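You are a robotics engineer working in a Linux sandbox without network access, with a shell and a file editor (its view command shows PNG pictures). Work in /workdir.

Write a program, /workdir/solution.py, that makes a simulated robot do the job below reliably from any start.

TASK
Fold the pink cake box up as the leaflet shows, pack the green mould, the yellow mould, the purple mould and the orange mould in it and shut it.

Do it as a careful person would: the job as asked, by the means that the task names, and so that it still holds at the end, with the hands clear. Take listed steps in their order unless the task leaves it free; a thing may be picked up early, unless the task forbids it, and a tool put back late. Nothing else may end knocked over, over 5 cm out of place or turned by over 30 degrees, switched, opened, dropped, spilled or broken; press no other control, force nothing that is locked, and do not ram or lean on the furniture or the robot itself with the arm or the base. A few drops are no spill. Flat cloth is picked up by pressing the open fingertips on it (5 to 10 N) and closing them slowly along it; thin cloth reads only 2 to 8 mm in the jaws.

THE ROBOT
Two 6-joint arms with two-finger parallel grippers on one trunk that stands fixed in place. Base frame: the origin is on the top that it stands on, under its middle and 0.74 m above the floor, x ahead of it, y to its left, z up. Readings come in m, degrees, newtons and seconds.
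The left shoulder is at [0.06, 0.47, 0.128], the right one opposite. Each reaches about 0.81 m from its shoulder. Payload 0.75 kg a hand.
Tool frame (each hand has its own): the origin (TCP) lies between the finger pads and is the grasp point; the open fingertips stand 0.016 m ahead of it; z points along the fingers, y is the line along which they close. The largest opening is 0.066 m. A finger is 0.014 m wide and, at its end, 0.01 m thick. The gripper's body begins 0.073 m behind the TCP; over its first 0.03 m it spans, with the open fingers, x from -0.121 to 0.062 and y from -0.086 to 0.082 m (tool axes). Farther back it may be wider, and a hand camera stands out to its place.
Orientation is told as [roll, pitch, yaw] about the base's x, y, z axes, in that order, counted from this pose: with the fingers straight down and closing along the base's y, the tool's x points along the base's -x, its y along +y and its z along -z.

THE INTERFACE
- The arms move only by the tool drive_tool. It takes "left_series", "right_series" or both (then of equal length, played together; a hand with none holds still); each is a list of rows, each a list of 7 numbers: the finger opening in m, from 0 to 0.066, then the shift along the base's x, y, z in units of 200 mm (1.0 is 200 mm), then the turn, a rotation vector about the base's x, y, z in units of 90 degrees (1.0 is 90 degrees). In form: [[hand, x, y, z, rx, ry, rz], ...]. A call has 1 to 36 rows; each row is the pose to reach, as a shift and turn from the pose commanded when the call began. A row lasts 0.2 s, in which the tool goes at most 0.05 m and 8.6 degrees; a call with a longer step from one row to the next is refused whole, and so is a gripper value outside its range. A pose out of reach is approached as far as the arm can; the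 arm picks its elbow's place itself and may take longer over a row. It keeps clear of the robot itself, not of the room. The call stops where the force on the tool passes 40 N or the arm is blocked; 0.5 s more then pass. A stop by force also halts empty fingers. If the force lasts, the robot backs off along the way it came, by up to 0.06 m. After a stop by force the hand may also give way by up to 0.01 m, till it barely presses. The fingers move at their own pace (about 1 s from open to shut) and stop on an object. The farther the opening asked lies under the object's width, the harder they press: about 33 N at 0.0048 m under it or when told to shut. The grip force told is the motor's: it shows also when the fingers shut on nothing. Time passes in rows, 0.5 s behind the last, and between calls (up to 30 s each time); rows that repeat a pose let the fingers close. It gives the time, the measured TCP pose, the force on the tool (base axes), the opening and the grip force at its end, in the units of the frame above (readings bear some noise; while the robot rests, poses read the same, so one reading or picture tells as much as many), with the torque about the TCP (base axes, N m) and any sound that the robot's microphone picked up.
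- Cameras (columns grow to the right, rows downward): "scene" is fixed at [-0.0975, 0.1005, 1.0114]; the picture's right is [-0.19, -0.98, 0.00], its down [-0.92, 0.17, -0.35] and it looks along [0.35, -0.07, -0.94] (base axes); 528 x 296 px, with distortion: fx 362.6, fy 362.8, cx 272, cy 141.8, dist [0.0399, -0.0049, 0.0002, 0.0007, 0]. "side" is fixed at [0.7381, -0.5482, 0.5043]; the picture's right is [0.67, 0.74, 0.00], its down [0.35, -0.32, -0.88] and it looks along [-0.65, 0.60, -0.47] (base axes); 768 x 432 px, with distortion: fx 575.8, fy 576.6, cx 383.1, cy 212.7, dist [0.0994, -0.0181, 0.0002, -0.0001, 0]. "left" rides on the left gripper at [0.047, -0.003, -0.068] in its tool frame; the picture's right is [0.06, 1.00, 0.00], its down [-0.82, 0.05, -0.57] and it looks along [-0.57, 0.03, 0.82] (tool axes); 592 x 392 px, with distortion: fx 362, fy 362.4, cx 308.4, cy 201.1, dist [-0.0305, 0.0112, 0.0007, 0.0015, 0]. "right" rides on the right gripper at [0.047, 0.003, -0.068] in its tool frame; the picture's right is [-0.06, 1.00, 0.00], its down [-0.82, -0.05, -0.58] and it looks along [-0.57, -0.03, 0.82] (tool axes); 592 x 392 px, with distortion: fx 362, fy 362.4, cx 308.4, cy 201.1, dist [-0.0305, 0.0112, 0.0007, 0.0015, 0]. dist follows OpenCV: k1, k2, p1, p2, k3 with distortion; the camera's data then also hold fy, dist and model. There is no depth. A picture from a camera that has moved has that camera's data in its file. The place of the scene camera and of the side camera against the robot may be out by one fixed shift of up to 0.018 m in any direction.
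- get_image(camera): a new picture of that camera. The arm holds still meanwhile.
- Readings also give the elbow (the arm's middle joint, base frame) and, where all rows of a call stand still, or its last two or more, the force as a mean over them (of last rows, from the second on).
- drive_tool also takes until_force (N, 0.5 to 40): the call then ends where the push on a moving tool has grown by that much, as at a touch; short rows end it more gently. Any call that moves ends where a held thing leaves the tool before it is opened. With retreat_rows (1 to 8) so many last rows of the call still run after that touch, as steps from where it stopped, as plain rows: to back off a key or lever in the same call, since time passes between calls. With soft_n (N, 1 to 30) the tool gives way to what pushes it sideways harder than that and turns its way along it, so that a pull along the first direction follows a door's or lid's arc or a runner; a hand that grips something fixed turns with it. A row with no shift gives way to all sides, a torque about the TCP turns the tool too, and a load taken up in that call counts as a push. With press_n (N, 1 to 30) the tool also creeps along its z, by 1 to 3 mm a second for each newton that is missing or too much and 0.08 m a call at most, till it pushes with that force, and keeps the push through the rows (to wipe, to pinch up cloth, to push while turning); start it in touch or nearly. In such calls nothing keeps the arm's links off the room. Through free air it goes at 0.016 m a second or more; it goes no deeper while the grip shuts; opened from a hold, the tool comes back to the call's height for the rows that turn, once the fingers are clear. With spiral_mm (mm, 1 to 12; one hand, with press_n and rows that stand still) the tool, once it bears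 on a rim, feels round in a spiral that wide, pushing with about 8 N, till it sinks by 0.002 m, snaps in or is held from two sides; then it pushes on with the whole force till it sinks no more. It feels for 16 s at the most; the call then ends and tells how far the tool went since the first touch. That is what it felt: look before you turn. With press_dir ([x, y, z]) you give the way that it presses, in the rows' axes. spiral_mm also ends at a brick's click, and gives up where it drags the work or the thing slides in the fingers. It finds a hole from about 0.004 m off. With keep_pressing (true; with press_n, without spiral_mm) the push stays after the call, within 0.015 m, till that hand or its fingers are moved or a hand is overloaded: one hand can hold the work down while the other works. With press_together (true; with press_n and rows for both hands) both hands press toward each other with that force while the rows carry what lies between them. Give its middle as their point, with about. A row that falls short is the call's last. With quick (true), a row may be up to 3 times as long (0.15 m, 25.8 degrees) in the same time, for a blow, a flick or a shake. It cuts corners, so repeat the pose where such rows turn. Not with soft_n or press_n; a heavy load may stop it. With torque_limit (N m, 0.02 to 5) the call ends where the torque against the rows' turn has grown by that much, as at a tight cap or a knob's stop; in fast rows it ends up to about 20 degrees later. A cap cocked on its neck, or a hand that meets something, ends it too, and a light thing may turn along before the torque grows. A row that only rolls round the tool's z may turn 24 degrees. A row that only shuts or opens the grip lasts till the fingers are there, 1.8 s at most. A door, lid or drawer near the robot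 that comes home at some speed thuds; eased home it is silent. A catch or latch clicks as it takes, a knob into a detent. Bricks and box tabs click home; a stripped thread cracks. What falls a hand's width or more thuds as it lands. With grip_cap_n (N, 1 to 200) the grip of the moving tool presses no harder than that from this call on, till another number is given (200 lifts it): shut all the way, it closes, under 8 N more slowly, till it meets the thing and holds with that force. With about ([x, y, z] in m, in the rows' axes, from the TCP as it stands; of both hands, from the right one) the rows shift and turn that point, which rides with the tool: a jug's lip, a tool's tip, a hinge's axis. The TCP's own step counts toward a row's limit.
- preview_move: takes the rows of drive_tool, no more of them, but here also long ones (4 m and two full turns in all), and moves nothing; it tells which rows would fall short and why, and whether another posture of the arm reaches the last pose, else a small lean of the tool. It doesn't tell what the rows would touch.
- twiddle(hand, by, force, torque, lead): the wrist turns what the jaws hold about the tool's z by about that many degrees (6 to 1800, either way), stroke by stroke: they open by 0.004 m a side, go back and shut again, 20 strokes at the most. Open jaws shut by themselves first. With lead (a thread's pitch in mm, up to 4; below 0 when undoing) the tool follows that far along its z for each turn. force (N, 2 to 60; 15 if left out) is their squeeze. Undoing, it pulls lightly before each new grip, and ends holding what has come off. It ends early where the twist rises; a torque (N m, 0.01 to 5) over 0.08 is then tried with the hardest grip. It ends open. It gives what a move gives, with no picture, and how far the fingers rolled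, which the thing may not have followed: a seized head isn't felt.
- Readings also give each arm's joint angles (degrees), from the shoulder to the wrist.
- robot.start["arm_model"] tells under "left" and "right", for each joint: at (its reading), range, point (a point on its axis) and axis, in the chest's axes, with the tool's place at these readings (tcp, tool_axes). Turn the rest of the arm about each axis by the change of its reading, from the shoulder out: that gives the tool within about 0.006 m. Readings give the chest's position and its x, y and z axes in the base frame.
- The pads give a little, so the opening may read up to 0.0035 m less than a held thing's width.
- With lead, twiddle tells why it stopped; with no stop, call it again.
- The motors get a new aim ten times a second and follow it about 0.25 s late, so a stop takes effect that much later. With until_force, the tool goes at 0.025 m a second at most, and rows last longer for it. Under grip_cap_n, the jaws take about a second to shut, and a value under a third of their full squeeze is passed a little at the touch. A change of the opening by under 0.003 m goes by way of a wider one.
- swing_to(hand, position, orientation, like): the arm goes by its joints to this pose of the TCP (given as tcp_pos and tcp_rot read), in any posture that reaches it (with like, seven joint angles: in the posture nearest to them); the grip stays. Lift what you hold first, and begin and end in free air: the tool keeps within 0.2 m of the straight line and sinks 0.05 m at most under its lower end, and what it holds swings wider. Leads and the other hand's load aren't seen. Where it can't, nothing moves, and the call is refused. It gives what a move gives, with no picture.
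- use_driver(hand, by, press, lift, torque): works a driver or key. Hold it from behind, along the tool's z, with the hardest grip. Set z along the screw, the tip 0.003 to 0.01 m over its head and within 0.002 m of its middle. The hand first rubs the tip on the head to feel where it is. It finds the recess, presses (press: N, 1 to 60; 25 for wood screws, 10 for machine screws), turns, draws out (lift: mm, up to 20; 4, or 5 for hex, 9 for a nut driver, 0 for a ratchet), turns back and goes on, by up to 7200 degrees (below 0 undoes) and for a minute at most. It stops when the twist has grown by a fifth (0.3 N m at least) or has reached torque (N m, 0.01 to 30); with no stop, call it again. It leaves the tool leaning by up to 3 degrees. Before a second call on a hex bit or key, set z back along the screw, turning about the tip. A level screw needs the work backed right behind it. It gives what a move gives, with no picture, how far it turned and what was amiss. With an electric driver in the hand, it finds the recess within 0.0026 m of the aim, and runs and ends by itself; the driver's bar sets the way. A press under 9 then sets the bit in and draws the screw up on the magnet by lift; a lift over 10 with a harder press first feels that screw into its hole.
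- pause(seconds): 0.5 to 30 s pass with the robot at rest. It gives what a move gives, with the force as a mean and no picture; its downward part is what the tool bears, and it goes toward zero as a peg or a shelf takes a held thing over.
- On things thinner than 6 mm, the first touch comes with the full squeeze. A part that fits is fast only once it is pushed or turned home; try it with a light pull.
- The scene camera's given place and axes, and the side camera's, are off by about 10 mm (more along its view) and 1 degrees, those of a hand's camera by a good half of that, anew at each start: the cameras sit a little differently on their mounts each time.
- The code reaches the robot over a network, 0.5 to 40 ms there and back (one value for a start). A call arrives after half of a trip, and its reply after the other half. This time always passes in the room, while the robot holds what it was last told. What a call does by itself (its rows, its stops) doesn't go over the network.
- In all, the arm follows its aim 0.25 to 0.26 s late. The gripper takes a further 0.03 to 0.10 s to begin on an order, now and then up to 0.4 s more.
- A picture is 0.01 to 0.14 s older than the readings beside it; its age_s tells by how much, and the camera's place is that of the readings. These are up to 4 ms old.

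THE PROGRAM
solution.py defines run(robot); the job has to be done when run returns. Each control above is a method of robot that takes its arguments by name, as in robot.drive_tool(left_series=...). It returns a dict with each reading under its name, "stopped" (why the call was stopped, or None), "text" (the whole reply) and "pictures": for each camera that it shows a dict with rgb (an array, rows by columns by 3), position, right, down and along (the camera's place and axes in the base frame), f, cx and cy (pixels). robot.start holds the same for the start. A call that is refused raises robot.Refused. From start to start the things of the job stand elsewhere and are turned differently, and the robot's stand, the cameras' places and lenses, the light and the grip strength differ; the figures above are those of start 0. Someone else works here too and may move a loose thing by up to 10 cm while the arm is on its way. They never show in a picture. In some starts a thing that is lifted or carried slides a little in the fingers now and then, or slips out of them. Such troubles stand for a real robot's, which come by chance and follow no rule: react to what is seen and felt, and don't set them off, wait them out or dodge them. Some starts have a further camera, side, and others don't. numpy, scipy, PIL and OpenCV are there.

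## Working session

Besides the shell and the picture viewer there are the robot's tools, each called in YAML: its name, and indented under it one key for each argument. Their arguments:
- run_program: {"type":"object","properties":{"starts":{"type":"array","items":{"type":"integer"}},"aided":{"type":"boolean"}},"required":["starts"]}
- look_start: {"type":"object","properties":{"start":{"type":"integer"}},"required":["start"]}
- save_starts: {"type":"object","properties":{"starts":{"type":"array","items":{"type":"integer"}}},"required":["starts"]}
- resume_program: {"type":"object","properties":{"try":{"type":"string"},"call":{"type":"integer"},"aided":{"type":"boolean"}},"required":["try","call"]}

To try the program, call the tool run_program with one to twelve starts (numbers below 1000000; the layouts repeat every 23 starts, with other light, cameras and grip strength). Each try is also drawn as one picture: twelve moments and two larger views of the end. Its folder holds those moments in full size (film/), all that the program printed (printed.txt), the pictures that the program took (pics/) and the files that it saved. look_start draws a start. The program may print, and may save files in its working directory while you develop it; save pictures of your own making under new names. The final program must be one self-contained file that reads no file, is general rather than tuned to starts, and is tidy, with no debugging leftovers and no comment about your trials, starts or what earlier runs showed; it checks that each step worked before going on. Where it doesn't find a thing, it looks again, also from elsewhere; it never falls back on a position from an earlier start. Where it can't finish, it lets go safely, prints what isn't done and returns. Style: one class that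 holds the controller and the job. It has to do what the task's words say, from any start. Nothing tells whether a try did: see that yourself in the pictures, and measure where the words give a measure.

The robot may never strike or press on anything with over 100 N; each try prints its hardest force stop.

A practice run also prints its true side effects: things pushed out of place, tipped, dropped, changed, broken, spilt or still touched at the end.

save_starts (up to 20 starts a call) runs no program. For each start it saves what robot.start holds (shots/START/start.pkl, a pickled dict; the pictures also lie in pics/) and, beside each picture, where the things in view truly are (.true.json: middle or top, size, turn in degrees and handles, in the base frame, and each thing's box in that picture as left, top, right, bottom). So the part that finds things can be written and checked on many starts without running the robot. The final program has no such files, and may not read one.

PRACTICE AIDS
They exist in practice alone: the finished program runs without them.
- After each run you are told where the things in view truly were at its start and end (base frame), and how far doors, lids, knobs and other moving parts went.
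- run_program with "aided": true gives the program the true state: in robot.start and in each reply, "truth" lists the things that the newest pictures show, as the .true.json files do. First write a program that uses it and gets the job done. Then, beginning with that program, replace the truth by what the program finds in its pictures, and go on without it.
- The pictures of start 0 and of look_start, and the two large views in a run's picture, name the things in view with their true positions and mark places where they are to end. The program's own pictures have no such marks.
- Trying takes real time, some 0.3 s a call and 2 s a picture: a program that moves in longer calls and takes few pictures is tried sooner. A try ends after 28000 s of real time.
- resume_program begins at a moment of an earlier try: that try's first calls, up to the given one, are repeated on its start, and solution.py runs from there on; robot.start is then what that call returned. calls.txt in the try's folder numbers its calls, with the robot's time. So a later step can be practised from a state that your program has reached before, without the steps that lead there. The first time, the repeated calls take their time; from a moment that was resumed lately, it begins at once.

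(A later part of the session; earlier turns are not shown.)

```bash
cd /workdir/src; cat a_head.py b_arm.py
```

```text
"""Fold a cake box from its flat blank, pack four moulds in it and shut it.

Lengths are in mm, angles in degrees and forces in N. The box frame has its origin under the middle
of the base, x toward the front wall and z up; '+' and '-' name the sides toward +y and -y.
"""
import re
from collections import Counter, defaultdict, namedtuple
from functools import partial
from itertools import product
from types import SimpleNamespace

import cv2
import numpy as np
from scipy.ndimage import map_coordinates
from scipy.spatial.transform import Rotation

X, Y, Z = np.eye(3)
LEFT, RIGHT = 'left', 'right'
SIDE = {LEFT: 1, RIGHT: -1}
HAND = {1: LEFT, -1: RIGHT}
OTHER = {LEFT: RIGHT, RIGHT: LEFT}
SIGN = {1: '+', -1: '-'}
DOWN = np.diag([-1., 1., -1.])
TIP = 16                    # from the TCP to the fingertips
OPEN = 66
JOINTS = [0, 1, 3, 4, 5, 6]
STIFFNESS = np.radians([110, 265, 227, 40, 40, 15])         # N m per degree
FRICTION = np.array([.28, .35, .35, .2, .22, .3])           # degrees by which a joint trails
HUES = {'green': 135, 'yellow': 50, 'purple': 272, 'orange': 22}
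POSE = ('x', 'y', 'yaw')

# A way point of the fingertips: place, tool axes, opening and the force to exert.
Way = namedtuple('Way', 'tip axes gap push', defaults=(0, np.zeros(3)))
Panel = namedtuple('Panel', 'parent hinge out outline')
# A step of the job: its aim, the panels that it turns, how to tell that it is done, and how to do it.
Step = namedtuple('Step', 'aim panels done do')


def sin(a):
    return np.sin(np.radians(a))


def cos(a):
    return np.cos(np.radians(a))


def norm(v):
    return np.linalg.norm(v, axis=-1)


def unit(v):
    return v / (norm(v)[..., None] + 1e-12)


def spin(vector):
    return cv2.Rodrigues(np.radians(vector, dtype=float))[0]


def turn(axis, angle):
    return spin(np.multiply(axis, angle))


def between(a, b):
    """The rotation vector that takes the axes a to the axes b."""
    return np.degrees(Rotation.from_matrix(b @ a.T).as_rotvec())


def frame(z, y):
    z = unit(np.asarray(z, float))
    y = unit(y - z * np.dot(y, z))
    return np.c_[np.cross(y, z), y, z]


def tilt(azimuth, lean, roll=0):
    """Tool axes with the fingers down and the hand leaning toward an azimuth."""
    return turn(Z, azimuth + 180) @ turn(Y, -lean) @ DOWN @ turn(Z, roll)


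def span(start, end, step):
    return np.linspace(start, end, 2 + int(abs(end - start) / step))[1:]


def line(a, b, count):
    return np.linspace(np.asarray(a, float), b, count)


def moved(way, shift):
    return Way(way.tip + shift, way.axes, way.gap)


def backed(way, distance):
    return moved(way, -distance * way.axes[:, 2])


def pressing(way, force):
    return way._replace(push=-force * Z)


def swung(way, pivot, axis, angle):
    """Way points that carry a grip round an axis."""
    turns = [turn(axis, a) for a in span(0, angle, 10)]
    return [Way(pivot + t @ (way.tip - pivot), t @ way.axes) for t in turns]


def radial(r, angle):
    """Out, up and pitch of jaws that lie along a wall at this angle, r from its crease."""
    return r * cos(angle), 1.5 + r * sin(angle), angle - 90


def rectangle(x0, x1, y0, y1):
    return [(x0, y0), (x1, y0), (x1, y1), (x0, y1)]


def blank():
    """The panels of the flat blank, parents first. All are convex and 3 mm thick."""
    tuck = [(-215, 93), (-247, 93), (-256, 90.5), (-262.5, 84), (-265, 75)]
    ear = np.array([(57.7, 105), (108.3, 105), (107, 130), (93, 154), (61.5, 154), (57.7, 150.5)])
    wing = [(-113, 97), (-113.7, 104), (-117, 112), (-123, 119.5), (-136, 130), (-157, 143),
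            (-191, 143), (-209, 97)]
    inner = [(-51.5, 171.1), (51.5, 171.1), (49, 226.5), (-49, 226.5)]
    rows = [('base', None, 0 * X, X, rectangle(-54.1, 54.1, -108.2, 108.2)),
            ('front', 'base', 54.1 * X, X, rectangle(54.1, 110.5, -105, 105)),
            ('back', 'base', -54.1 * X, -X, rectangle(-110.5, -54.1, -105, 105)),
            ('lid', 'back', -110.5 * X, -X, rectangle(-215, -110.5, -97, 97)),
            ('tuck', 'lid', -215 * X, -X, tuck + [(x, -y) for x, y in tuck[::-1]])]
    for k, s in SIGN.items():
        rows += [(name + s, parent, k * y * Y, k * Y, np.multiply(outline, (1, k)))
                 for name, parent, y, outline in (
                     ('front ear', 'front', 105, ear),
                     ('back ear', 'back', 105, ear * (-1, 1)),
                     ('wing', 'lid', 97, wing),
                     ('outer', 'base', 108.2, rectangle(-55.6, 55.6, 108.2, 164.3)),
                     ('top', 'outer' + s, 164.3, rectangle(-51.5, 51.5, 164.3, 171.1)),
                     ('inner', 'top' + s, 171.1, inner))]
    return {name: Panel(parent, hinge + 1.5 * Z, out, np.c_[outline, np.zeros(len(outline))])
            for name, parent, hinge, out, outline in rows}


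def slab(name):
    """A panel's bounding planes (normals, offsets, which are pink) and points along its edges."""
    corners = PANELS[name].outline
    creases = [p for n, p in PANELS.items() if p.parent and name in (n, p.parent)]
    planes, marks = [(Z, 3, True), (-Z, 0, True)], []
    for a, b in zip(corners, np.roll(corners, -1, 0)):
        out = unit(np.cross(b - a, Z))
        out *= np.sign(out @ (a - corners.mean(0)))
        folds = any(abs(((a + b) / 2 - p.hinge) @ p.out) < .5 for p in creases)
        planes.append((out, out @ a + folds, folds))
        for u, z in product(np.arange(2.5, norm(b - a) - 2, 5), (0, 3)):
            p = a + u * unit(b - a) + folds * out + z * Z
            notch, tab = p[0] > 100 and abs(p[1]) < 12, abs(p[1]) > 220 and 16 < abs(p[0]) < 41
            if not (notch or tab):
                marks.append((p, p + unit(b - a)))
    normals, offsets, pink = map(np.array, zip(*planes))
    return SimpleNamespace(normals=normals, offsets=offsets, pink=pink,
                           marks=np.reshape(marks, (-1, 2, 3)))


def side_wall(k):
    return [name + SIGN[k] for name in ('outer', 'top', 'inner')]


def hand_blocks(gap):
    """Blocks that enclose the gripper, about its fingertips: six of the body, then the fingers."""
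    blocks = [(-36, 36, -45, 45, -122, -89), (-22, 22, -86, 86, -122, -89),
              (36, 62, -13, 13, -102, -74), (-121, -70, -23, 23, -150, -92),
              (-70, -20, -15, 15, -160, -135), (-30, 30, -33, 33, -245, -122)]
    for near, far, x, y in ((0, 14, 8, 10), (14, 28, 13, 10.5), (28, 44, 19, 15), (44, 62, 26, 21),
                            (62, 89, 30, 25)):
        blocks += [(-x, x, gap / 2, gap / 2 + y, -far, -near),
                   (-x, x, -gap / 2 - y, -gap / 2, -far, -near)]
    return np.reshape(blocks, (-1, 3, 2)).astype(float)


def hand_surface():
    """Points on the shut gripper, each with the number of its block."""
    return np.array([(*p, i) for i, block in enumerate(hand_blocks(0))
                     for p in product(*[np.linspace(a, b, 2 + int((b - a) / 18)) for a, b in block])
                     if (np.array(p)[:, None] == block).any()])


def hand_points(tip, axes, gap, skip=0):
    """Points on the gripper, without the first `skip` blocks of each finger."""
    block = SURFACE[:, 3]
    points = SURFACE[:, :3] + np.outer((block >= 6) * (.5 - block % 2), gap * Y)
    return tip + points[(block < 6) | (block >= 6 + 2 * skip)] @ axes.T


def to_hand(points, tip, axes, gap):
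    local, blocks = ((points - tip) @ axes)[:, None], hand_blocks(gap)
    beyond = np.maximum(blocks[..., 0] - local, local - blocks[..., 1])
    return (norm(np.maximum(beyond, 0)) + np.minimum(beyond.max(2), 0)).min()


def to_segment(points, a, b):
    share = np.clip((points - a) @ (b - a) / ((b - a) @ (b - a)), 0, 1)
    return norm(points - a - np.outer(share, b - a)).min()


def to_disc(points, foot, radius, height):
    beyond = np.c_[norm(points[:, :2] - foot[:2]) - radius, points[:, 2] - height]
    return norm(beyond.clip(0)).min()


def to_panel(points, name, axes, origin):
    beyond = (points - origin) @ (axes @ SLABS[name].normals.T) - SLABS[name].offsets
    return np.hypot(beyond[:, :2].max(1).clip(0), beyond[:, 2:].max(1).clip(0)).min()


def meets_pink(eye, rays, placed):
    """For each ray from the eye, whether the first card that it meets is a pink face."""
    depth, pink = np.full(len(rays), np.inf), np.zeros(len(rays), bool)
    for name, (axes, origin) in placed.items():
        normals = SLABS[name].normals @ axes.T
        slope = rays @ normals.T + 1e-12
        reach = (SLABS[name].offsets - normals @ (eye - origin)) / slope
        entries = np.where(slope < 0, reach, 0)
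        entry = entries.max(1)
        hit = (entry < np.where(slope > 0, reach, np.inf).min(1)) & (entry < depth) & (entry > 0)
        depth[hit], pink[hit] = entry[hit], SLABS[name].pink[entries[hit].argmax(1)]
    return pink


PANELS = blank()
FOLDS = list(PANELS)[1:]
SLABS = {name: slab(name) for name in PANELS}
MARKS = np.concatenate([s.marks for s in SLABS.values()])
OWNERS = np.concatenate([np.full(len(s.marks), i) for i, s in enumerate(SLABS.values())])
SURFACE = hand_surface()
SHUT_FINGERS = np.array([(x * np.interp(d, [10, 28, 44, 62], [7, 13, 19, 26]),
                          y * np.interp(d, [26, 44, 62], [10, 15, 21]), -d)
                         for d, x, y in product(range(0, 63, 2), (-1, 0, 1), (-1, 0, 1)) if x or y])
POLE = np.array([[0, 0, 0], [0, 0, 50], [-30, 0, 500]], float)


class Packer:
    """The controller of both arms, what is known of the scene, and the job."""

    def __init__(self, robot):
        self.robot = robot
        self.reading = start = robot.start
        model = start['arm_model']
        self.shoulder = {h: 1000 * np.add(model[h]['point'][1], start['chest position'])
                         for h in SIDE}
        self.limits = {h: np.array(model[h]['range'])[JOINTS].T for h in SIDE}
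        # Estimates: the box's pose, its panels' angles and the errors of arms and cameras.
        self.est = defaultdict(float, x=np.nan)
        self.edge = np.inf
        self.moulds = {}
        self.board = []
        self.seen = {}
        self.disturbed = {}
        self.holder = self.grip = None
        self.packing = False
        self.load = {h: np.zeros((0, 3)) for h in SIDE}
        self.clicks = 0
        self.pictures = 0
        self.latched = set()
        self.gap = {h: self.opening(h) for h in SIDE}
        self.push = {h: np.zeros(3) for h in SIDE}
        self.trend = {h: np.zeros(6) for h in SIDE}
        self.joints = {h: self.read_joints(h) for h in SIDE}
        self.command = {}
        self.anchored = set()
        self.trail = {h: [] for h in SIDE}
        self.active = LEFT
        self.mount = {}
        for h in SIDE:
            tip, axes = self.tool(h, self.joints[h])
            view = self.develop(h, start['pictures'][h])
            self.mount[h] = (view.place - tip) @ axes, axes.T @ view.axes

    # ---- Arms

    def footing(self, hand, true):
        """An arm's axes and shoulder: as they truly stand, or as its readings take them to."""
        error = self.vector(hand + ' foot') * true
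        return spin(error[:3]), self.shoulder[hand] + error[3:]

    def chain(self, hand, q, true=True):
        """Fingertips and tool axes, with a point and the direction of each joint's axis."""
        k, (foot, shoulder) = SIDE[hand], self.footing(hand, true)
        upper = foot @ turn(Z, -k * q[0]) @ turn(Y, q[1])
        fore = upper @ turn(Y, q[2])
        twisted = fore @ turn(Z, -k * q[3])
        axes = twisted @ turn(Y, q[4]) @ turn(Z, -k * q[5])
        elbow = shoulder + upper @ (60, 0, 300)
        wrist = elbow + 300 * fore[:, 2]
        return (wrist + (200 + TIP) * axes[:, 2], axes,
                np.array([shoulder, shoulder, elbow, wrist, wrist, wrist]),
                np.array([-k * foot[:, 2], upper[:, 1], upper[:, 1], -k * fore[:, 2], twisted[:, 1],
                          -k * axes[:, 2]]))

    def tool(self, hand, q, true=True):
        return self.chain(hand, q, true)[:2]

    def solve(self, hand, way, near=None, true=True):
        """Joint angles for a way point, elbow up, with the wrist in the posture nearest to `near`."""
        k, upper, crank = SIDE[hand], np.hypot(300, 60), np.arctan2(60, 300)
        foot, shoulder = self.footing(hand, true)
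        x, y, z = (way.tip - (200 + TIP) * way.axes[:, 2] - shoulder) @ foot
        far = np.clip(norm([x, y, z]), 10, upper + 299.99)
        swing = np.arctan2(y, x)
        lift = np.arctan2(np.hypot(x, y), z) - np.arccos((60 ** 2 + far ** 2) / (2 * upper * far))
        bend = np.arccos((far ** 2 - upper ** 2 - 300 ** 2) / (600 * upper))
        m = (foot @ turn(Z, np.degrees(swing)) @ turn(Y, np.degrees(lift + bend))).T @ way.axes
        twist, roll = np.arctan2(m[1, 2], m[0, 2]), np.arctan2(m[2, 1], -m[2, 0])
        pitch = np.arccos(np.clip(m[2, 2], -1, 1))
        both = np.degrees([[-k * swing, lift - crank, bend + crank, flip - k * twist, j * pitch,
                            flip - k * roll] for j, flip in ((1, 0), (-1, np.pi))])
        if near is None:
            return (both[0] + 180) % 360 - 180
        both = (both - near + 180) % 360 - 180
        return near + both[np.abs(both).sum(1).argmin()]

    def margin(self, hand, q):
        """How far the joints are from their limits and from singular postures."""
        q = q - self.vector(hand + ' joints')
        low, high = self.limits[hand]
        return min((q - low).min(), (high - q).min(), abs(q[4]) - 6, .7 * (q[2] - 23))

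    def within(self, hand, q):
        """The nearest joint angles that the arm can take, with the elbow still bent."""
        low, high = self.limits[hand] + self.vector(hand + ' joints')
        return np.clip(q, np.maximum(low + 2, [-180, -180, 25, -180, -180, -180]), high - 2)

    def weight(self, hand, q):
        """The torque of the arm's own weight on shoulder and elbow, in N m."""
        tip, axes, (_, shoulder, elbow, wrist, _, _), lines = self.chain(hand, q)
        masses = np.array([.79, .32, .41, .115, .6])
        places = np.array([shoulder + .74 * (elbow - shoulder), elbow + .53 * (wrist - elbow),
                           elbow + .83 * (wrist - elbow), wrist + 47 * axes[:, 2],
                           tip + axes @ (-28, 0, -111)])
        ahead = np.cross(lines[1], Z) * 9.81e-3
        return np.array([0, masses @ (places - shoulder) @ ahead,
                         masses[1:] @ (places[1:] - elbow) @ ahead, 0, 0, 0])

    def vector(self, owner):
        return np.array([self.est[owner, i] for i in range(6)])

    def read_joints(self, hand):
        axes = Rotation.from_euler('xyz', self.reading[hand + '_tcp_rot'], degrees=True).as_matrix() @ DOWN
        tip = np.multiply(self.reading[hand + '_tcp_pos'], 1000) + TIP * axes[:, 2]
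        near = np.array(self.reading[hand + '_joint angles'])[JOINTS]
        return self.solve(hand, Way(tip, axes), near, true=False)

    def true_joints(self, hand):
        return self.read_joints(hand) + self.vector(hand + ' joints')

    def opening(self, hand):
        return 1000 * self.reading[hand + '_finger_gap']

    def aim(self, hand):
        return Way(*self.tool(hand, self.joints[hand]), self.gap[hand], self.push[hand])

    def motor(self, hand, q, trend, push):
        """The joints to command so that the soft arm truly stands at q and exerts a force."""
        tip, _, points, lines = self.chain(hand, q)
        weight = self.weight(hand, q)
        return (q - self.vector(hand + ' joints') - .16 * weight
                + (FRICTION + .052 * abs(weight)) * trend
                + np.cross(lines, tip - points) @ push / 1000 / STIFFNESS)

    def tcp(self, hand, q):
        tip, axes = self.tool(hand, q, true=False)
        return tip - TIP * axes[:, 2], axes

    # ---- Motion

    def call(self, control, **arguments):
        self.reading = getattr(self.robot, control)(**arguments)
        self.clicks += self.reading['text'].count('click')
        return self.reading['stopped']

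    def wait(self, seconds):
        self.call('pause', seconds=seconds)

    def anchor(self, hand):
        """Rows are relative to the last command, so set that to a known pose."""
        q = self.motor(hand, self.joints[hand], self.trend[hand], self.push[hand])
        place, axes = self.command[hand] = self.tcp(hand, q)
        angles = Rotation.from_matrix(axes @ DOWN).as_euler('xyz', degrees=True)
        try:
            for _ in range(3):
                if not self.call('swing_to', hand=hand, position=(place / 1000).tolist(),
                                 orientation=angles.tolist(), like=np.insert(q, 2, 0).tolist()):
                    break
            self.anchored.add(hand)
        except self.robot.Refused:
            self.command[hand] = self.tcp(hand, self.read_joints(hand))
            self.anchored.discard(hand)

    def play(self, tracks, **options):
        """Drive the hands along tracks of equal length, made of joints, opening and force."""
        rows = {h: [] for h in tracks}
        for h, track in tracks.items():
            if h not in self.anchored:
                self.anchor(h)
            self.active = h
            self.trail[h] += [(self.joints[h], self.gap[h], self.push[h]), *track]
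            last, trend = self.joints[h], self.trend[h]
            for q, gap, push in track:
                last, trend = q, np.clip(trend + (q - last) / .1, -1, 1)
                rows[h].append((self.tcp(h, self.motor(h, q, trend, push)), gap, q, trend, push))
        done, total = 0, len(track)
        while done < total:
            series = {h + '_series': [[float(np.clip(gap, 0, OPEN)) / 1000,
                                       *((place - self.command[h][0]) / 200).tolist(),
                                       *(between(self.command[h][1], axes) / 90).tolist()]
                                      for (place, axes), gap, *_ in rows[h][done:done + 36]]
                      for h in rows}
            stop = self.call('drive_tool', **series, **options)
            row = re.search(r'row (\d+)', stop or '')
            done = min(total, done + (max(1, int(row[1])) if row else 36))
            blocked = stop and 'left the tool' not in stop
            for h in rows:
                self.command[h], self.gap[h], self.joints[h], self.trend[h], self.push[h] = rows[h][done - 1]
                if blocked:
                    self.joints[h], self.trend[h], self.push[h] = self.true_joints(h), np.zeros(6), 0 * Z
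            if stop or 'out of reach' in self.reading['text']:
                for h in sorted(SIDE, key=lambda h: h not in rows):
                    self.anchor(h)
            if blocked:
                raise RuntimeError(stop)

    def track(self, hand, ways, speed):
        last, q, track = self.aim(hand), self.joints[hand], []
        for way in ways:
            rotation = between(last.axes, way.axes)
            count = max(1, int(np.ceil(max(norm(way.tip - last.tip) / (.2 * speed), norm(rotation) / 7,
                                           abs(way.gap - last.gap) / 12, norm(way.push - last.push) / 5))))
            for u in np.arange(1, count + 1) / count:
                step = Way(last.tip + u * (way.tip - last.tip), spin(u * rotation) @ last.axes)
                q = self.within(hand, self.solve(hand, step, q))
                track.append((q, last.gap + u * (way.gap - last.gap), last.push + u * (way.push - last.push)))
            last = way
        return track

    def move(self, hand, *ways, speed=80, rest=0):
        """Go straight from way point to way point; `speed` is in mm/s and `rest` in rows."""
        track = self.track(hand, ways, speed)
        self.play({hand: track + track[-1:] * rest})

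    def move_both(self, ways, speed):
        tracks = {h: [] for h in SIDE}
        saved = dict(self.joints), dict(self.gap), dict(self.push)
        for pair in zip(ways[LEFT], ways[RIGHT]):
            parts = {h: self.track(h, [way], speed) for h, way in zip(SIDE, pair)}
            count = max(map(len, parts.values()))
            for h, (*_, end) in parts.items():
                begin = self.joints[h], self.gap[h], self.push[h]
                tracks[h] += zip(*[line(a, b, count + 1)[1:] for a, b in zip(begin, end)])
                self.joints[h], self.gap[h], self.push[h] = end
        self.joints, self.gap, self.push = saved
        self.play(tracks)

    def withdraw(self, hand, distance, gap):
        way = self.aim(hand)._replace(gap=gap)
        self.move(hand, way)
        self.move(hand, backed(way, distance), speed=150)

    def retrace(self, hand):
        """Go back the way that the hand came since it was last in free air or at rest."""
        trail, self.trail[hand] = self.trail[hand], []
        if trail:
            nearest = np.argmin([norm(q - self.joints[hand]) for q, _, _ in trail])
            self.play({hand: [(q, gap, 0 * Z) for q, gap, _ in trail[nearest::-1]]}, quick=True)
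            self.trail[hand] = []

    def lift(self, hand, height):
        way = self.aim(hand)
        self.move(hand, moved(way, 0), moved(way, height * Z), speed=60)

    # ---- Planning

    def clearance(self, hand, q, gap, skip=0, touch=(), alone=False):
        """The arm's distance from the nearest obstacle that it is not meant to touch."""
        tip, axes, joints, _ = self.chain(hand, q)
        points, whole = (np.r_[hand_points(tip, axes, gap, n), tip + self.load[hand] @ axes.T] for n in (skip, 0))
        forearm, (x, _, z) = line(joints[2], joints[3], 12), points.T
        leaflet = min(self.edge, 380) - 430
        gaps = [np.hypot((x - self.edge).clip(0), z.clip(0)).min(),
                np.maximum((x - leaflet) * sin(55) + z * cos(55), z - 260).min(),
                to_segment(points, *POLE[::2]) - 20, to_segment(points, *POLE[:2]) - 40,
                to_segment(forearm, *POLE[::2]) - 50,
                to_segment(points, joints[0] - 120 * Z, joints[0] - 50 * Z) - 99]
        if np.isfinite(self.est['x']):
            for name, place in self.placed().items():
                gaps.append(to_panel(forearm, name, *place) - 30)
                if name not in touch:
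                    gaps.append(to_panel(points, name, *place))
        gaps += [to_disc(points, spot, 60, 10) for spot in self.board]
        gaps += [to_disc(whole, foot, 22, foot[2] + 21) for colour, foot in self.moulds.items()
                 if colour not in touch]
        if not alone:
            other = OTHER[hand]
            tip, axes, joints, _ = self.chain(other, self.joints[other])
            gaps += [to_hand(points, tip, axes, self.gap[other]), to_segment(points, *joints[2:4]) - 35,
                     to_hand(forearm, tip, axes, self.gap[other]) - 35]
        return min(gaps)

    def rate(self, hand, ways, margin=12, room=12, skip=2, **options):
        """The worst share of the wanted joint margin and clearance along some way points."""
        q, worst = None, np.inf
        for way in ways:
            q = self.solve(hand, way, q)
            worst = min(worst, self.margin(hand, q) / margin,
                        self.clearance(hand, q, way.gap, skip, **options) / room)
        return worst

    def choose(self, hand, plan, choices, part=slice(None), **options):
        """The way points of the first choice that is roomy enough, or else of the best one."""
        best = -np.inf, None
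        for choice in choices:
            ways = plan(*choice)
            best = max(best, (self.rate(hand, ways[part], **options), ways), key=lambda b: b[0])
            if best[0] >= 1:
                break
        return best[1]

    def routes(self, hand, start, goal):
        """Corners, in joint angles, of ever wider routes between two postures."""
        def raised(q, height):
            tip, axes = self.tool(hand, q)
            return self.within(hand, self.solve(hand, Way(np.r_[tip[:2], max(height, tip[2])], axes), q))

        for z in (0, 60, 100, 150, 200, 260, 320):
            yield start, raised(start, z), raised(goal, z), goal
        for x, y, z in ((360, 300, 150), (360, 300, 280), (200, 300, 280), (300, 200, 330)):
            via = self.solve(hand, Way(np.array([x, y * SIDE[hand], z]), DOWN))
            for first, last in product((0, 100, z), repeat=2):
                yield start, raised(start, first), via, raised(goal, last), goal

    def travel(self, hand, way, rest=0):
        """Go to a way point through free air, by the first route that keeps clear of everything."""
        start, goal = self.joints[hand], self.within(hand, self.solve(hand, way))
        ends = [(self.tool(hand, q)[0], self.clearance(hand, q, gap) - 2)
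                for q, gap in ((start, self.gap[hand]), (goal, way.gap))]

        def slack(q, gap):
            tip = self.tool(hand, q)[0]
            return self.clearance(hand, q, gap) - min(20, *[room + .15 * norm(tip - p) for p, room in ends])

        best = -np.inf, []
        for corners in self.routes(hand, start, goal):
            track = []
            for leg, (a, b) in enumerate(zip(corners, corners[1:])):
                poses = [self.tool(hand, q) for q in line(a, b, 6)]
                count = int(np.ceil(max(abs(b - a).max() / 15, *[
                    max(norm(p1 - p) / 9, norm(between(r, r1)) / 3.4) for (p, r), (p1, r1) in zip(poses, poses[1:])]) - 1e-3))
                for u in np.linspace(0, 1, count + 2)[1:] if count > 0 else ():
                    opened = np.clip(leg - 1 + u, 0, 1)
                    track.append((a + (b - a) * (u + sin(90 * u) ** 2) / 2,
                                  self.gap[hand] + opened * (way.gap - self.gap[hand]), 0 * Z))
            track, worst, last = track[:-1] + [(goal, way.gap, 0 * Z)], np.inf, start
            for q, gap, _ in track:
                worst, last = min(worst, *[slack(p, gap) for p in line(last, q, 4)[1:]]), q
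                if worst <= best[0]:
                    break
            else:
                best = worst, track
            if best[0] >= 0:
                break
        self.play({hand: best[1] + best[1][-1:] * rest}, quick=True)
        self.trail[hand] = []

    def park(self, hand):
        self.travel(hand, Way(np.array([330, 400 * SIDE[hand], 200]), DOWN, OPEN))
```

```bash
cd /workdir/src; cat c_see.py
```

```text
    # ---- The box's model

    def placed(self, angles=()):
        """Axes and origin that take each panel from the flat blank to the base frame."""
        est, angles = self.est, dict(angles)
        places = {'base': (turn(Z, est['yaw']), np.array([est['x'], est['y'], 0]))}
        for name, panel in PANELS.items():
            if panel.parent:
                fold = turn((panel.out[1], -panel.out[0], 0), angles.get(name, est[name]))
                axes, origin = places[panel.parent]
                places[name] = axes @ fold, origin + axes @ (panel.hinge - fold @ panel.hinge)
        return places

    def on_panel(self, name, x, y, z, angles=()):
        axes, origin = self.placed(angles)[name]
        return origin + axes @ (x, y, z), axes

    def on_box(self, x, y, z):
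        return self.on_panel('base', x, y, z)[0]

    def in_box(self, point):
        axes, origin = self.placed()['base']
        return (point - origin) @ axes

    def turned(self, axes):
        """Axes or a direction given in the box frame, in the base frame."""
        return turn(Z, self.est['yaw']) @ axes

    # ---- Vision

    def develop(self, camera, picture):
        """An undistorted picture with its redness and a vote on each pixel: pink, not or unknown."""
        lens = np.array([[picture['f'], 0, picture['cx']], [0, picture['fy'], picture['cy']], [0, 0, 1]])
        rgb = picture['rgb'].astype(np.float32)
        rgb, inside = (cv2.undistort(image, lens, np.asarray(picture['dist'])) for image in (rgb, 0 * rgb[..., 0] + 1))
        red, green, blue = cv2.GaussianBlur(rgb, (0, 0), .6).transpose(2, 0, 1)
        pinkness = (.65 * red + .35 * blue - green) / ((red + green + blue) / 3 + 20)
        vote = np.where(red > 248, np.clip((pinkness - .01) / .02, 0, 1), np.clip((pinkness - .08) / .04, -1, 1))
        vote[blue < .6 * green] = -1
        self.pictures += 1
        view = SimpleNamespace(
            camera=camera, name=self.pictures, lens=lens, rgb=rgb, redness=red - green, vote=vote,
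            lines=np.clip(cv2.morphologyEx(pinkness, cv2.MORPH_BLACKHAT, np.ones((9, 9))) / .06 - .3, 0, 1),
            place=1000 * np.asarray(picture['position']),
            axes=Rotation.from_matrix(np.c_[picture['right'], picture['down'], picture['along']]).as_matrix())
        hidden = (inside < .99).astype(np.uint8)
        balls = [(p, 22) for p in line(*POLE[::2], 30)] + [(20 * Z, 48)]
        for h in SIDE:
            tip, axes, joints, _ = self.chain(h, self.true_joints(h))
            if h == camera:
                view.joints = self.read_joints(h)
                dark = (rgb.max(2) < 75).astype(np.uint8)
                hidden |= cv2.dilate(cv2.morphologyEx(dark, cv2.MORPH_OPEN, np.ones((11, 11))), np.ones((11, 11)))
            else:
                balls += [(p, 14) for p in hand_points(tip, axes, self.opening(h))]
                balls += [(p, 48) for a, b in (joints[1:3], joints[2:4]) for p in line(a, b, 14)]
        centres, radii = map(np.array, zip(*balls))
        place, axes = self.camera(view)
        for pixel, radius, depth in zip(self.project(view, centres), radii, (centres - place) @ axes[:, 2]):
            if depth > 2 * radius:
                cv2.circle(hidden, tuple(map(int, pixel)), int(lens[0, 0] * radius / depth + 1), 1, -1)
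        view.hidden = hidden > 0
        view.vote[view.hidden] = 0
        return view

    def photograph(self, camera):
        return self.develop(camera, self.robot.get_image(camera=camera)['pictures'][camera])

    def camera(self, view):
        """Where the camera truly was: its place and axes, with the estimated errors taken out."""
        place, axes = view.place, view.axes
        if view.camera in SIDE:
            read = self.tool(view.camera, view.joints, true=False)
            true = self.tool(view.camera, view.joints + self.vector(view.camera + ' joints'))
            change = true[1] @ read[1].T
            place, axes = true[0] + change @ (place - read[0]), change @ axes
        error = self.vector(view.camera) + self.vector(view.name)
        return place + axes @ error[3:], axes @ spin(error[:3])

    def project(self, view, points):
        place, axes = self.camera(view)
        local = (points - place) @ axes @ view.lens.T
        return local[..., :2] / np.maximum(local[..., 2:], 20)

    def rays(self, view, pixels):
        place, axes = self.camera(view)
        return place, np.c_[pixels, np.ones(len(pixels))] @ np.linalg.inv(view.lens).T @ axes.T

    def outline(self, view, placed):
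        """The pixels that the box would cover."""
        corners = [origin + (PANELS[name].outline + 1.5 * Z) @ axes.T for name, (axes, origin) in placed.items()]
        pixels = (16 * self.project(view, np.concatenate(corners))).astype(np.int32)
        mask = np.zeros(view.vote.shape, np.uint8)
        for polygon in np.split(pixels, np.cumsum([len(c) for c in corners])[:-1]):
            cv2.fillConvexPoly(mask, polygon, 1, shift=4)
        return mask > 0

    def overlap(self, views):
        """The pink area that the box explains less the other area that it covers, in cm²."""
        placed = self.placed()
        return sum(view.vote[self.outline(view, placed)].sum()
                   * (norm(view.place - placed['base'][1]) / view.lens[0, 0] / 10) ** 2 for view in views)

    def search(self, views, spreads, rounds=4):
        """Coarse fit: change one estimate at a time, in ever smaller steps, while the overlap grows."""
        start = {key: self.est[key] for key in spreads}

        def score():
            return self.overlap(views) - sum(((self.est[k] - start[k]) / spreads[k]) ** 2 for k in spreads) / 2

        best = score()
        for size in .5 ** np.arange(rounds):
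            for _ in range(6):
                before = best
                for key, way in product(spreads, (size, -size)):
                    self.est[key] += way * spreads[key]
                    value = score()
                    if value > best:
                        best = value
                    else:
                        self.est[key] -= way * spreads[key]
                if best == before:
                    break
        return best

    def trace(self, views, name):
        """Find a flap's angle also where it stands before pink: there its cut edges show as thin lines."""
        expected, scores = self.est[name], []
        for angle in np.arange(-45, 125, 2.5):
            self.est[name] = angle
            placed, score = self.placed(), self.overlap(views) - abs(angle - expected) / 40
            points = self.marks(OWNERS == list(PANELS).index(name))[:, 0].reshape(-1, 2, 3).mean(1)
            for view in views:
                pixels = self.project(view, points)
                cut = ~meets_pink(*self.rays(view, pixels), placed)
                score += .6 * map_coordinates(view.lines * ~view.hidden, pixels[cut].T[::-1], order=1).sum()
            scores.append((score, angle))
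        self.est[name] = max(scores)[1]

    def marks(self, chosen):
        """Pairs of points along the panels' edges, in the base frame."""
        axes, origins = map(np.array, zip(*self.placed().values()))
        return origins[OWNERS[chosen], None] + np.einsum('nij,nkj->nki', axes[OWNERS[chosen]], MARKS[chosen])

    def match(self, view, reach):
        """Where the picture shows the edges at which the model's pink ends, within `reach` pixels."""
        placed, chosen = self.placed(), np.arange(len(MARKS))
        pixels, ahead = self.project(view, self.marks(chosen)).transpose(1, 0, 2)
        normals = unit((ahead - pixels) @ [[0, -1], [1, 0]])
        chosen = chosen[((pixels > 0) & (pixels < view.vote.shape[::-1])).all(1)]

        def pink(offset):
            return meets_pink(*self.rays(view, pixels[chosen] + offset * normals[chosen]), placed)

        normals[chosen[pink(.05)]] *= -1
        for offset in (-.05, .05, -2.5, .9):
            chosen = chosen[pink(offset) == (offset < 0)]
        pixels, normals, steps = pixels[chosen], normals[chosen], np.arange(-reach - 1, reach + 1.1, .5)
        across = (pixels[:, None] + normals[:, None] * steps[:, None]).transpose(2, 0, 1)[::-1]
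        redness = map_coordinates(np.where(view.hidden, np.nan, view.redness), across, order=1, cval=np.nan)
        fall, steps = np.nan_to_num(redness[:, :-4] - redness[:, 4:]), steps[2:-2]
        peak = (fall * np.exp(-(steps / reach) ** 2 / 2)).argmax(1).clip(1, len(steps) - 2)
        before, most, after = (fall[np.arange(len(peak)), peak + i] for i in (-1, 0, 1))
        offset = steps[peak] + (before - after) / np.minimum(before - 2 * most + after, -1e-6) / 4
        good = (most > 10) & (np.minimum(before, after) > 0) & (abs(offset - steps[peak]) < 1)
        view.expected = np.isfinite(redness[:, len(steps) // 2 + 2]).sum()
        view.edges = chosen[good], (pixels + offset[:, None] * normals)[good], normals[good]

    def misfit(self, view):
        chosen, found, normals = view.edges
        return ((self.project(view, self.marks(chosen)[:, 0]) - found) * normals).sum(1)

    def adjust(self, views, priors, scale):
        """One robust Gauss-Newton step on the matched edges; `priors` holds means and spreads."""
        keys = list(priors)
        means, spreads = np.array([priors[key] for key in keys], float).T
        normal, slope = np.diag(spreads ** -2), (np.array([self.est[key] for key in keys]) - means) / spreads ** 2
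        for view in views:
            misfit = self.misfit(view)
            jacobian = np.zeros((len(keys), len(misfit)))
            for i, key in enumerate(keys):
                if isinstance(key, str) or key[0] == view.name or view.camera in str(key[0]):
                    self.est[key] += .01
                    jacobian[i] = (self.misfit(view) - misfit) / .01
                    self.est[key] -= .01
            weighted = jacobian / (1 + (misfit / scale) ** 2)
            normal, slope = normal + weighted @ jacobian.T, slope + weighted @ misfit
        for key, step in zip(keys, np.linalg.solve(normal, slope)):
            self.est[key] -= step
        return dict(zip(keys, np.sqrt(np.diag(np.linalg.inv(normal)))))

    def refine(self, views, priors, reaches=(12, 8, 5, 3, 3)):
        """Fine fit on the edges. Gives how unsure each estimate remains."""
        for reach in reaches:
            for view in views:
                self.match(view, reach if view.camera in SIDE else max(2, reach // 2))
            for _ in range(2):
                doubt = self.adjust(views, priors, reach / 4)
        return doubt

    def support(self, view):
        """The share of the edges that the picture should show which lie where the model has them."""
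        return (abs(self.misfit(view)) < 1.5).sum() / max(view.expected, 30)

    def wobble(self, owner, angle, shift):
        """Priors for the six errors of a camera or of a single view."""
        return {(owner, i): (0, spread) for i, spread in enumerate([angle] * 3 + [shift] * 3)}

    def priors(self, spreads):
        return {key: (self.est[key], spread) for key, spread in spreads.items()}

    def viewpoint(self, hand, target, azimuth, lean, distance, roll):
        """The way point from which the hand's camera sees a target between the open fingers."""
        place, axes = self.mount[hand]
        toward = -tilt(azimuth, lean)[:, 2]
        camera = frame(-toward, turn(Z, roll) @ X) @ turn(X, -6)
        axes = camera @ axes.T
        return Way(target + distance * toward - axes @ place, axes, OPEN)

    def view_from(self, hand, way):
        self.travel(hand, way, rest=2)
        return self.photograph(hand)

    def find_blank(self, view):
        """Locate the flat blank anywhere on the table."""
        rows, columns = np.nonzero(view.vote > .5)
        eye, rays = self.rays(view, np.c_[columns, rows])
        points = eye - rays * eye[2] / rays[:, 2:]
        points = points[(points[:, 0] > -60) & (points[:, 0] < 500) & (abs(points[:, 1]) < 450)]
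        if len(points) < 500:
            return False
        results = []
        for yaw in range(-180, 180, 30):
            self.est.update(zip(POSE, (*(np.median(points, 0) + turn(Z, yaw) @ X * 55)[:2], yaw)))
            results.append((self.search([view], dict(x=30, y=30, yaw=12)), [self.est[key] for key in POSE]))
        self.est.update(zip(POSE, max(results)[1]))
        self.refine([view], self.priors(dict(x=10, y=10, yaw=3)) | self.wobble(view.name, 1, 10))
        return self.support(view) > .5

    def survey(self, hand, count=9):
        """Pictures of the flat blank from postures that differ as much as they can."""
        postures, chosen = [], []
        for azimuth, (lean, distance), roll in product(range(0, 360, 45), ((15, 330), (42, 270)), range(0, 360, 45)):
            way = self.viewpoint(hand, self.on_box(-25, 40 * SIDE[hand], 0), azimuth, lean, distance, roll)
            q = self.solve(hand, way)
            if self.margin(hand, q) > 14 and abs(q[3]) < 110 and self.clearance(hand, q, OPEN) > 50:
                postures.append((q * (3, 2, 2, 1.5, 1.5, .8), way))
        last = self.joints[hand] * (3, 2, 2, 1.5, 1.5, .8)
        for _ in range(min(count, len(postures))):
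            chosen.append(max(postures, key=lambda p: min(norm(p[0] - q) for q in [c[0] for c in chosen] or [last])))
        views = []
        while chosen:
            last, way = chosen.pop(np.argmin([abs(q - last).max() for q, _ in chosen]))
            views.append(self.view_from(hand, way))
        self.park(hand)
        return views

    def calibrate(self, scene, views):
        """Fit the errors of the joints and cameras together with the blank's pose."""
        for view in [scene] + views:
            self.search([view], {(view.name, i): spread for i, spread in enumerate((4, 4, 4, 15, 15, 15))}, 5)
            self.refine([view], self.wobble(view.name, 5, 30))
        views = [view for view in views if self.support(view) > .5]
        if min(sum(view.camera == h for view in views) for h in SIDE) < 5:
            return False
        priors = self.priors(dict(x=20, y=20, yaw=3)) | self.wobble('scene', 1, 10) | self.wobble(scene.name, .002, .02)
        for h in SIDE:
            priors |= self.wobble(h, .6, 5) | self.wobble(h + ' foot', .4, 3)
            priors |= {(h + ' joints', i): (0, spread) for i, spread in enumerate((2, 1, 1, 2.5, 2, 2))}
        for view in views:
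            priors |= self.wobble(view.name, .2, .7)
        for scale in (3, 3, 2):
            self.adjust([scene] + views, priors, scale)
        self.refine([scene] + views, priors, (3,))
        return True

    def find_edge(self, views):
        """The table's front edge: the x at which the colour changes all along y."""
        xs, ys = self.est['x'] + np.arange(-20, 330), np.arange(-450, 450, 5)
        found = []
        for view in views:
            pixels = self.project(view, np.stack(np.broadcast_arrays(xs[:, None], ys, 0), -1)).astype(np.float32)
            colour = np.where((view.hidden | (view.vote > 0))[..., None], np.nan, view.rgb)
            colour = cv2.remap(colour / (colour.sum(2, keepdims=True) + 30), pixels, None, cv2.INTER_LINEAR,
                               borderValue=(np.nan,) * 3)
            change = colour[6:] - colour[:-6]
            seen = np.isfinite(change[..., 0]).sum(1)
            strength = norm(np.nansum(change, 1)) / (seen + 20)
            x = xs[strength.argmax() + 3]
            if strength.max() > .015:
                found.append((view.place[0] < x, x))
        behind = [x for sees_top, x in found if sees_top]
        return np.median(behind if len(behind) > 2 else [x for _, x in found] or [np.inf])

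    def sight(self, view, colour):
        """The ray to the middle of a mould's patch, or None if the view has no whole one."""
        hue, saturation, value = cv2.cvtColor(view.rgb / 255, cv2.COLOR_RGB2HSV).transpose(2, 0, 1)
        width = 13 if colour in ('yellow', 'orange') else 25
        mask = ((abs(hue - HUES[colour]) < width) & (saturation > .5) & (value > .12)).astype(np.uint8)
        best = .5, None
        for contour in cv2.findContours(cv2.morphologyEx(mask, cv2.MORPH_CLOSE, np.ones((3, 3))),
                                        cv2.RETR_EXTERNAL, cv2.CHAIN_APPROX_NONE)[0]:
            hull = cv2.moments(cv2.convexHull(contour))
            left, top, columns, rows = cv2.boundingRect(contour)
            if 30 < hull['m00'] < 1.5 * mask[top:top + rows, left:left + columns].sum():
                eye, (ray,) = self.rays(view, [[hull['m10'] / hull['m00'], hull['m01'] / hull['m00']]])
                depth = (25 - eye[2]) / ray[2]
                size = np.sqrt(hull['m00'] / np.pi) * depth / view.lens[0, 0] / 21
                if -150 < (eye + depth * ray)[0] < self.edge + 10 and abs(size - 1) < best[0]:
                    best = abs(size - 1), (eye, unit(ray))
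        return best[1]

    def note_moulds(self, view):
        """Update the moulds that a view shows; one that seems not to have moved keeps its place."""
        for colour in HUES:
            sight = self.sight(view, colour)
            if sight:
                foot = sight[0] + sight[1] * (25 - sight[0][2]) / sight[1][2] - 17 * Z
                if norm(foot - self.moulds.get(colour, np.inf)) > 12:
                    self.moulds[colour] = foot
```

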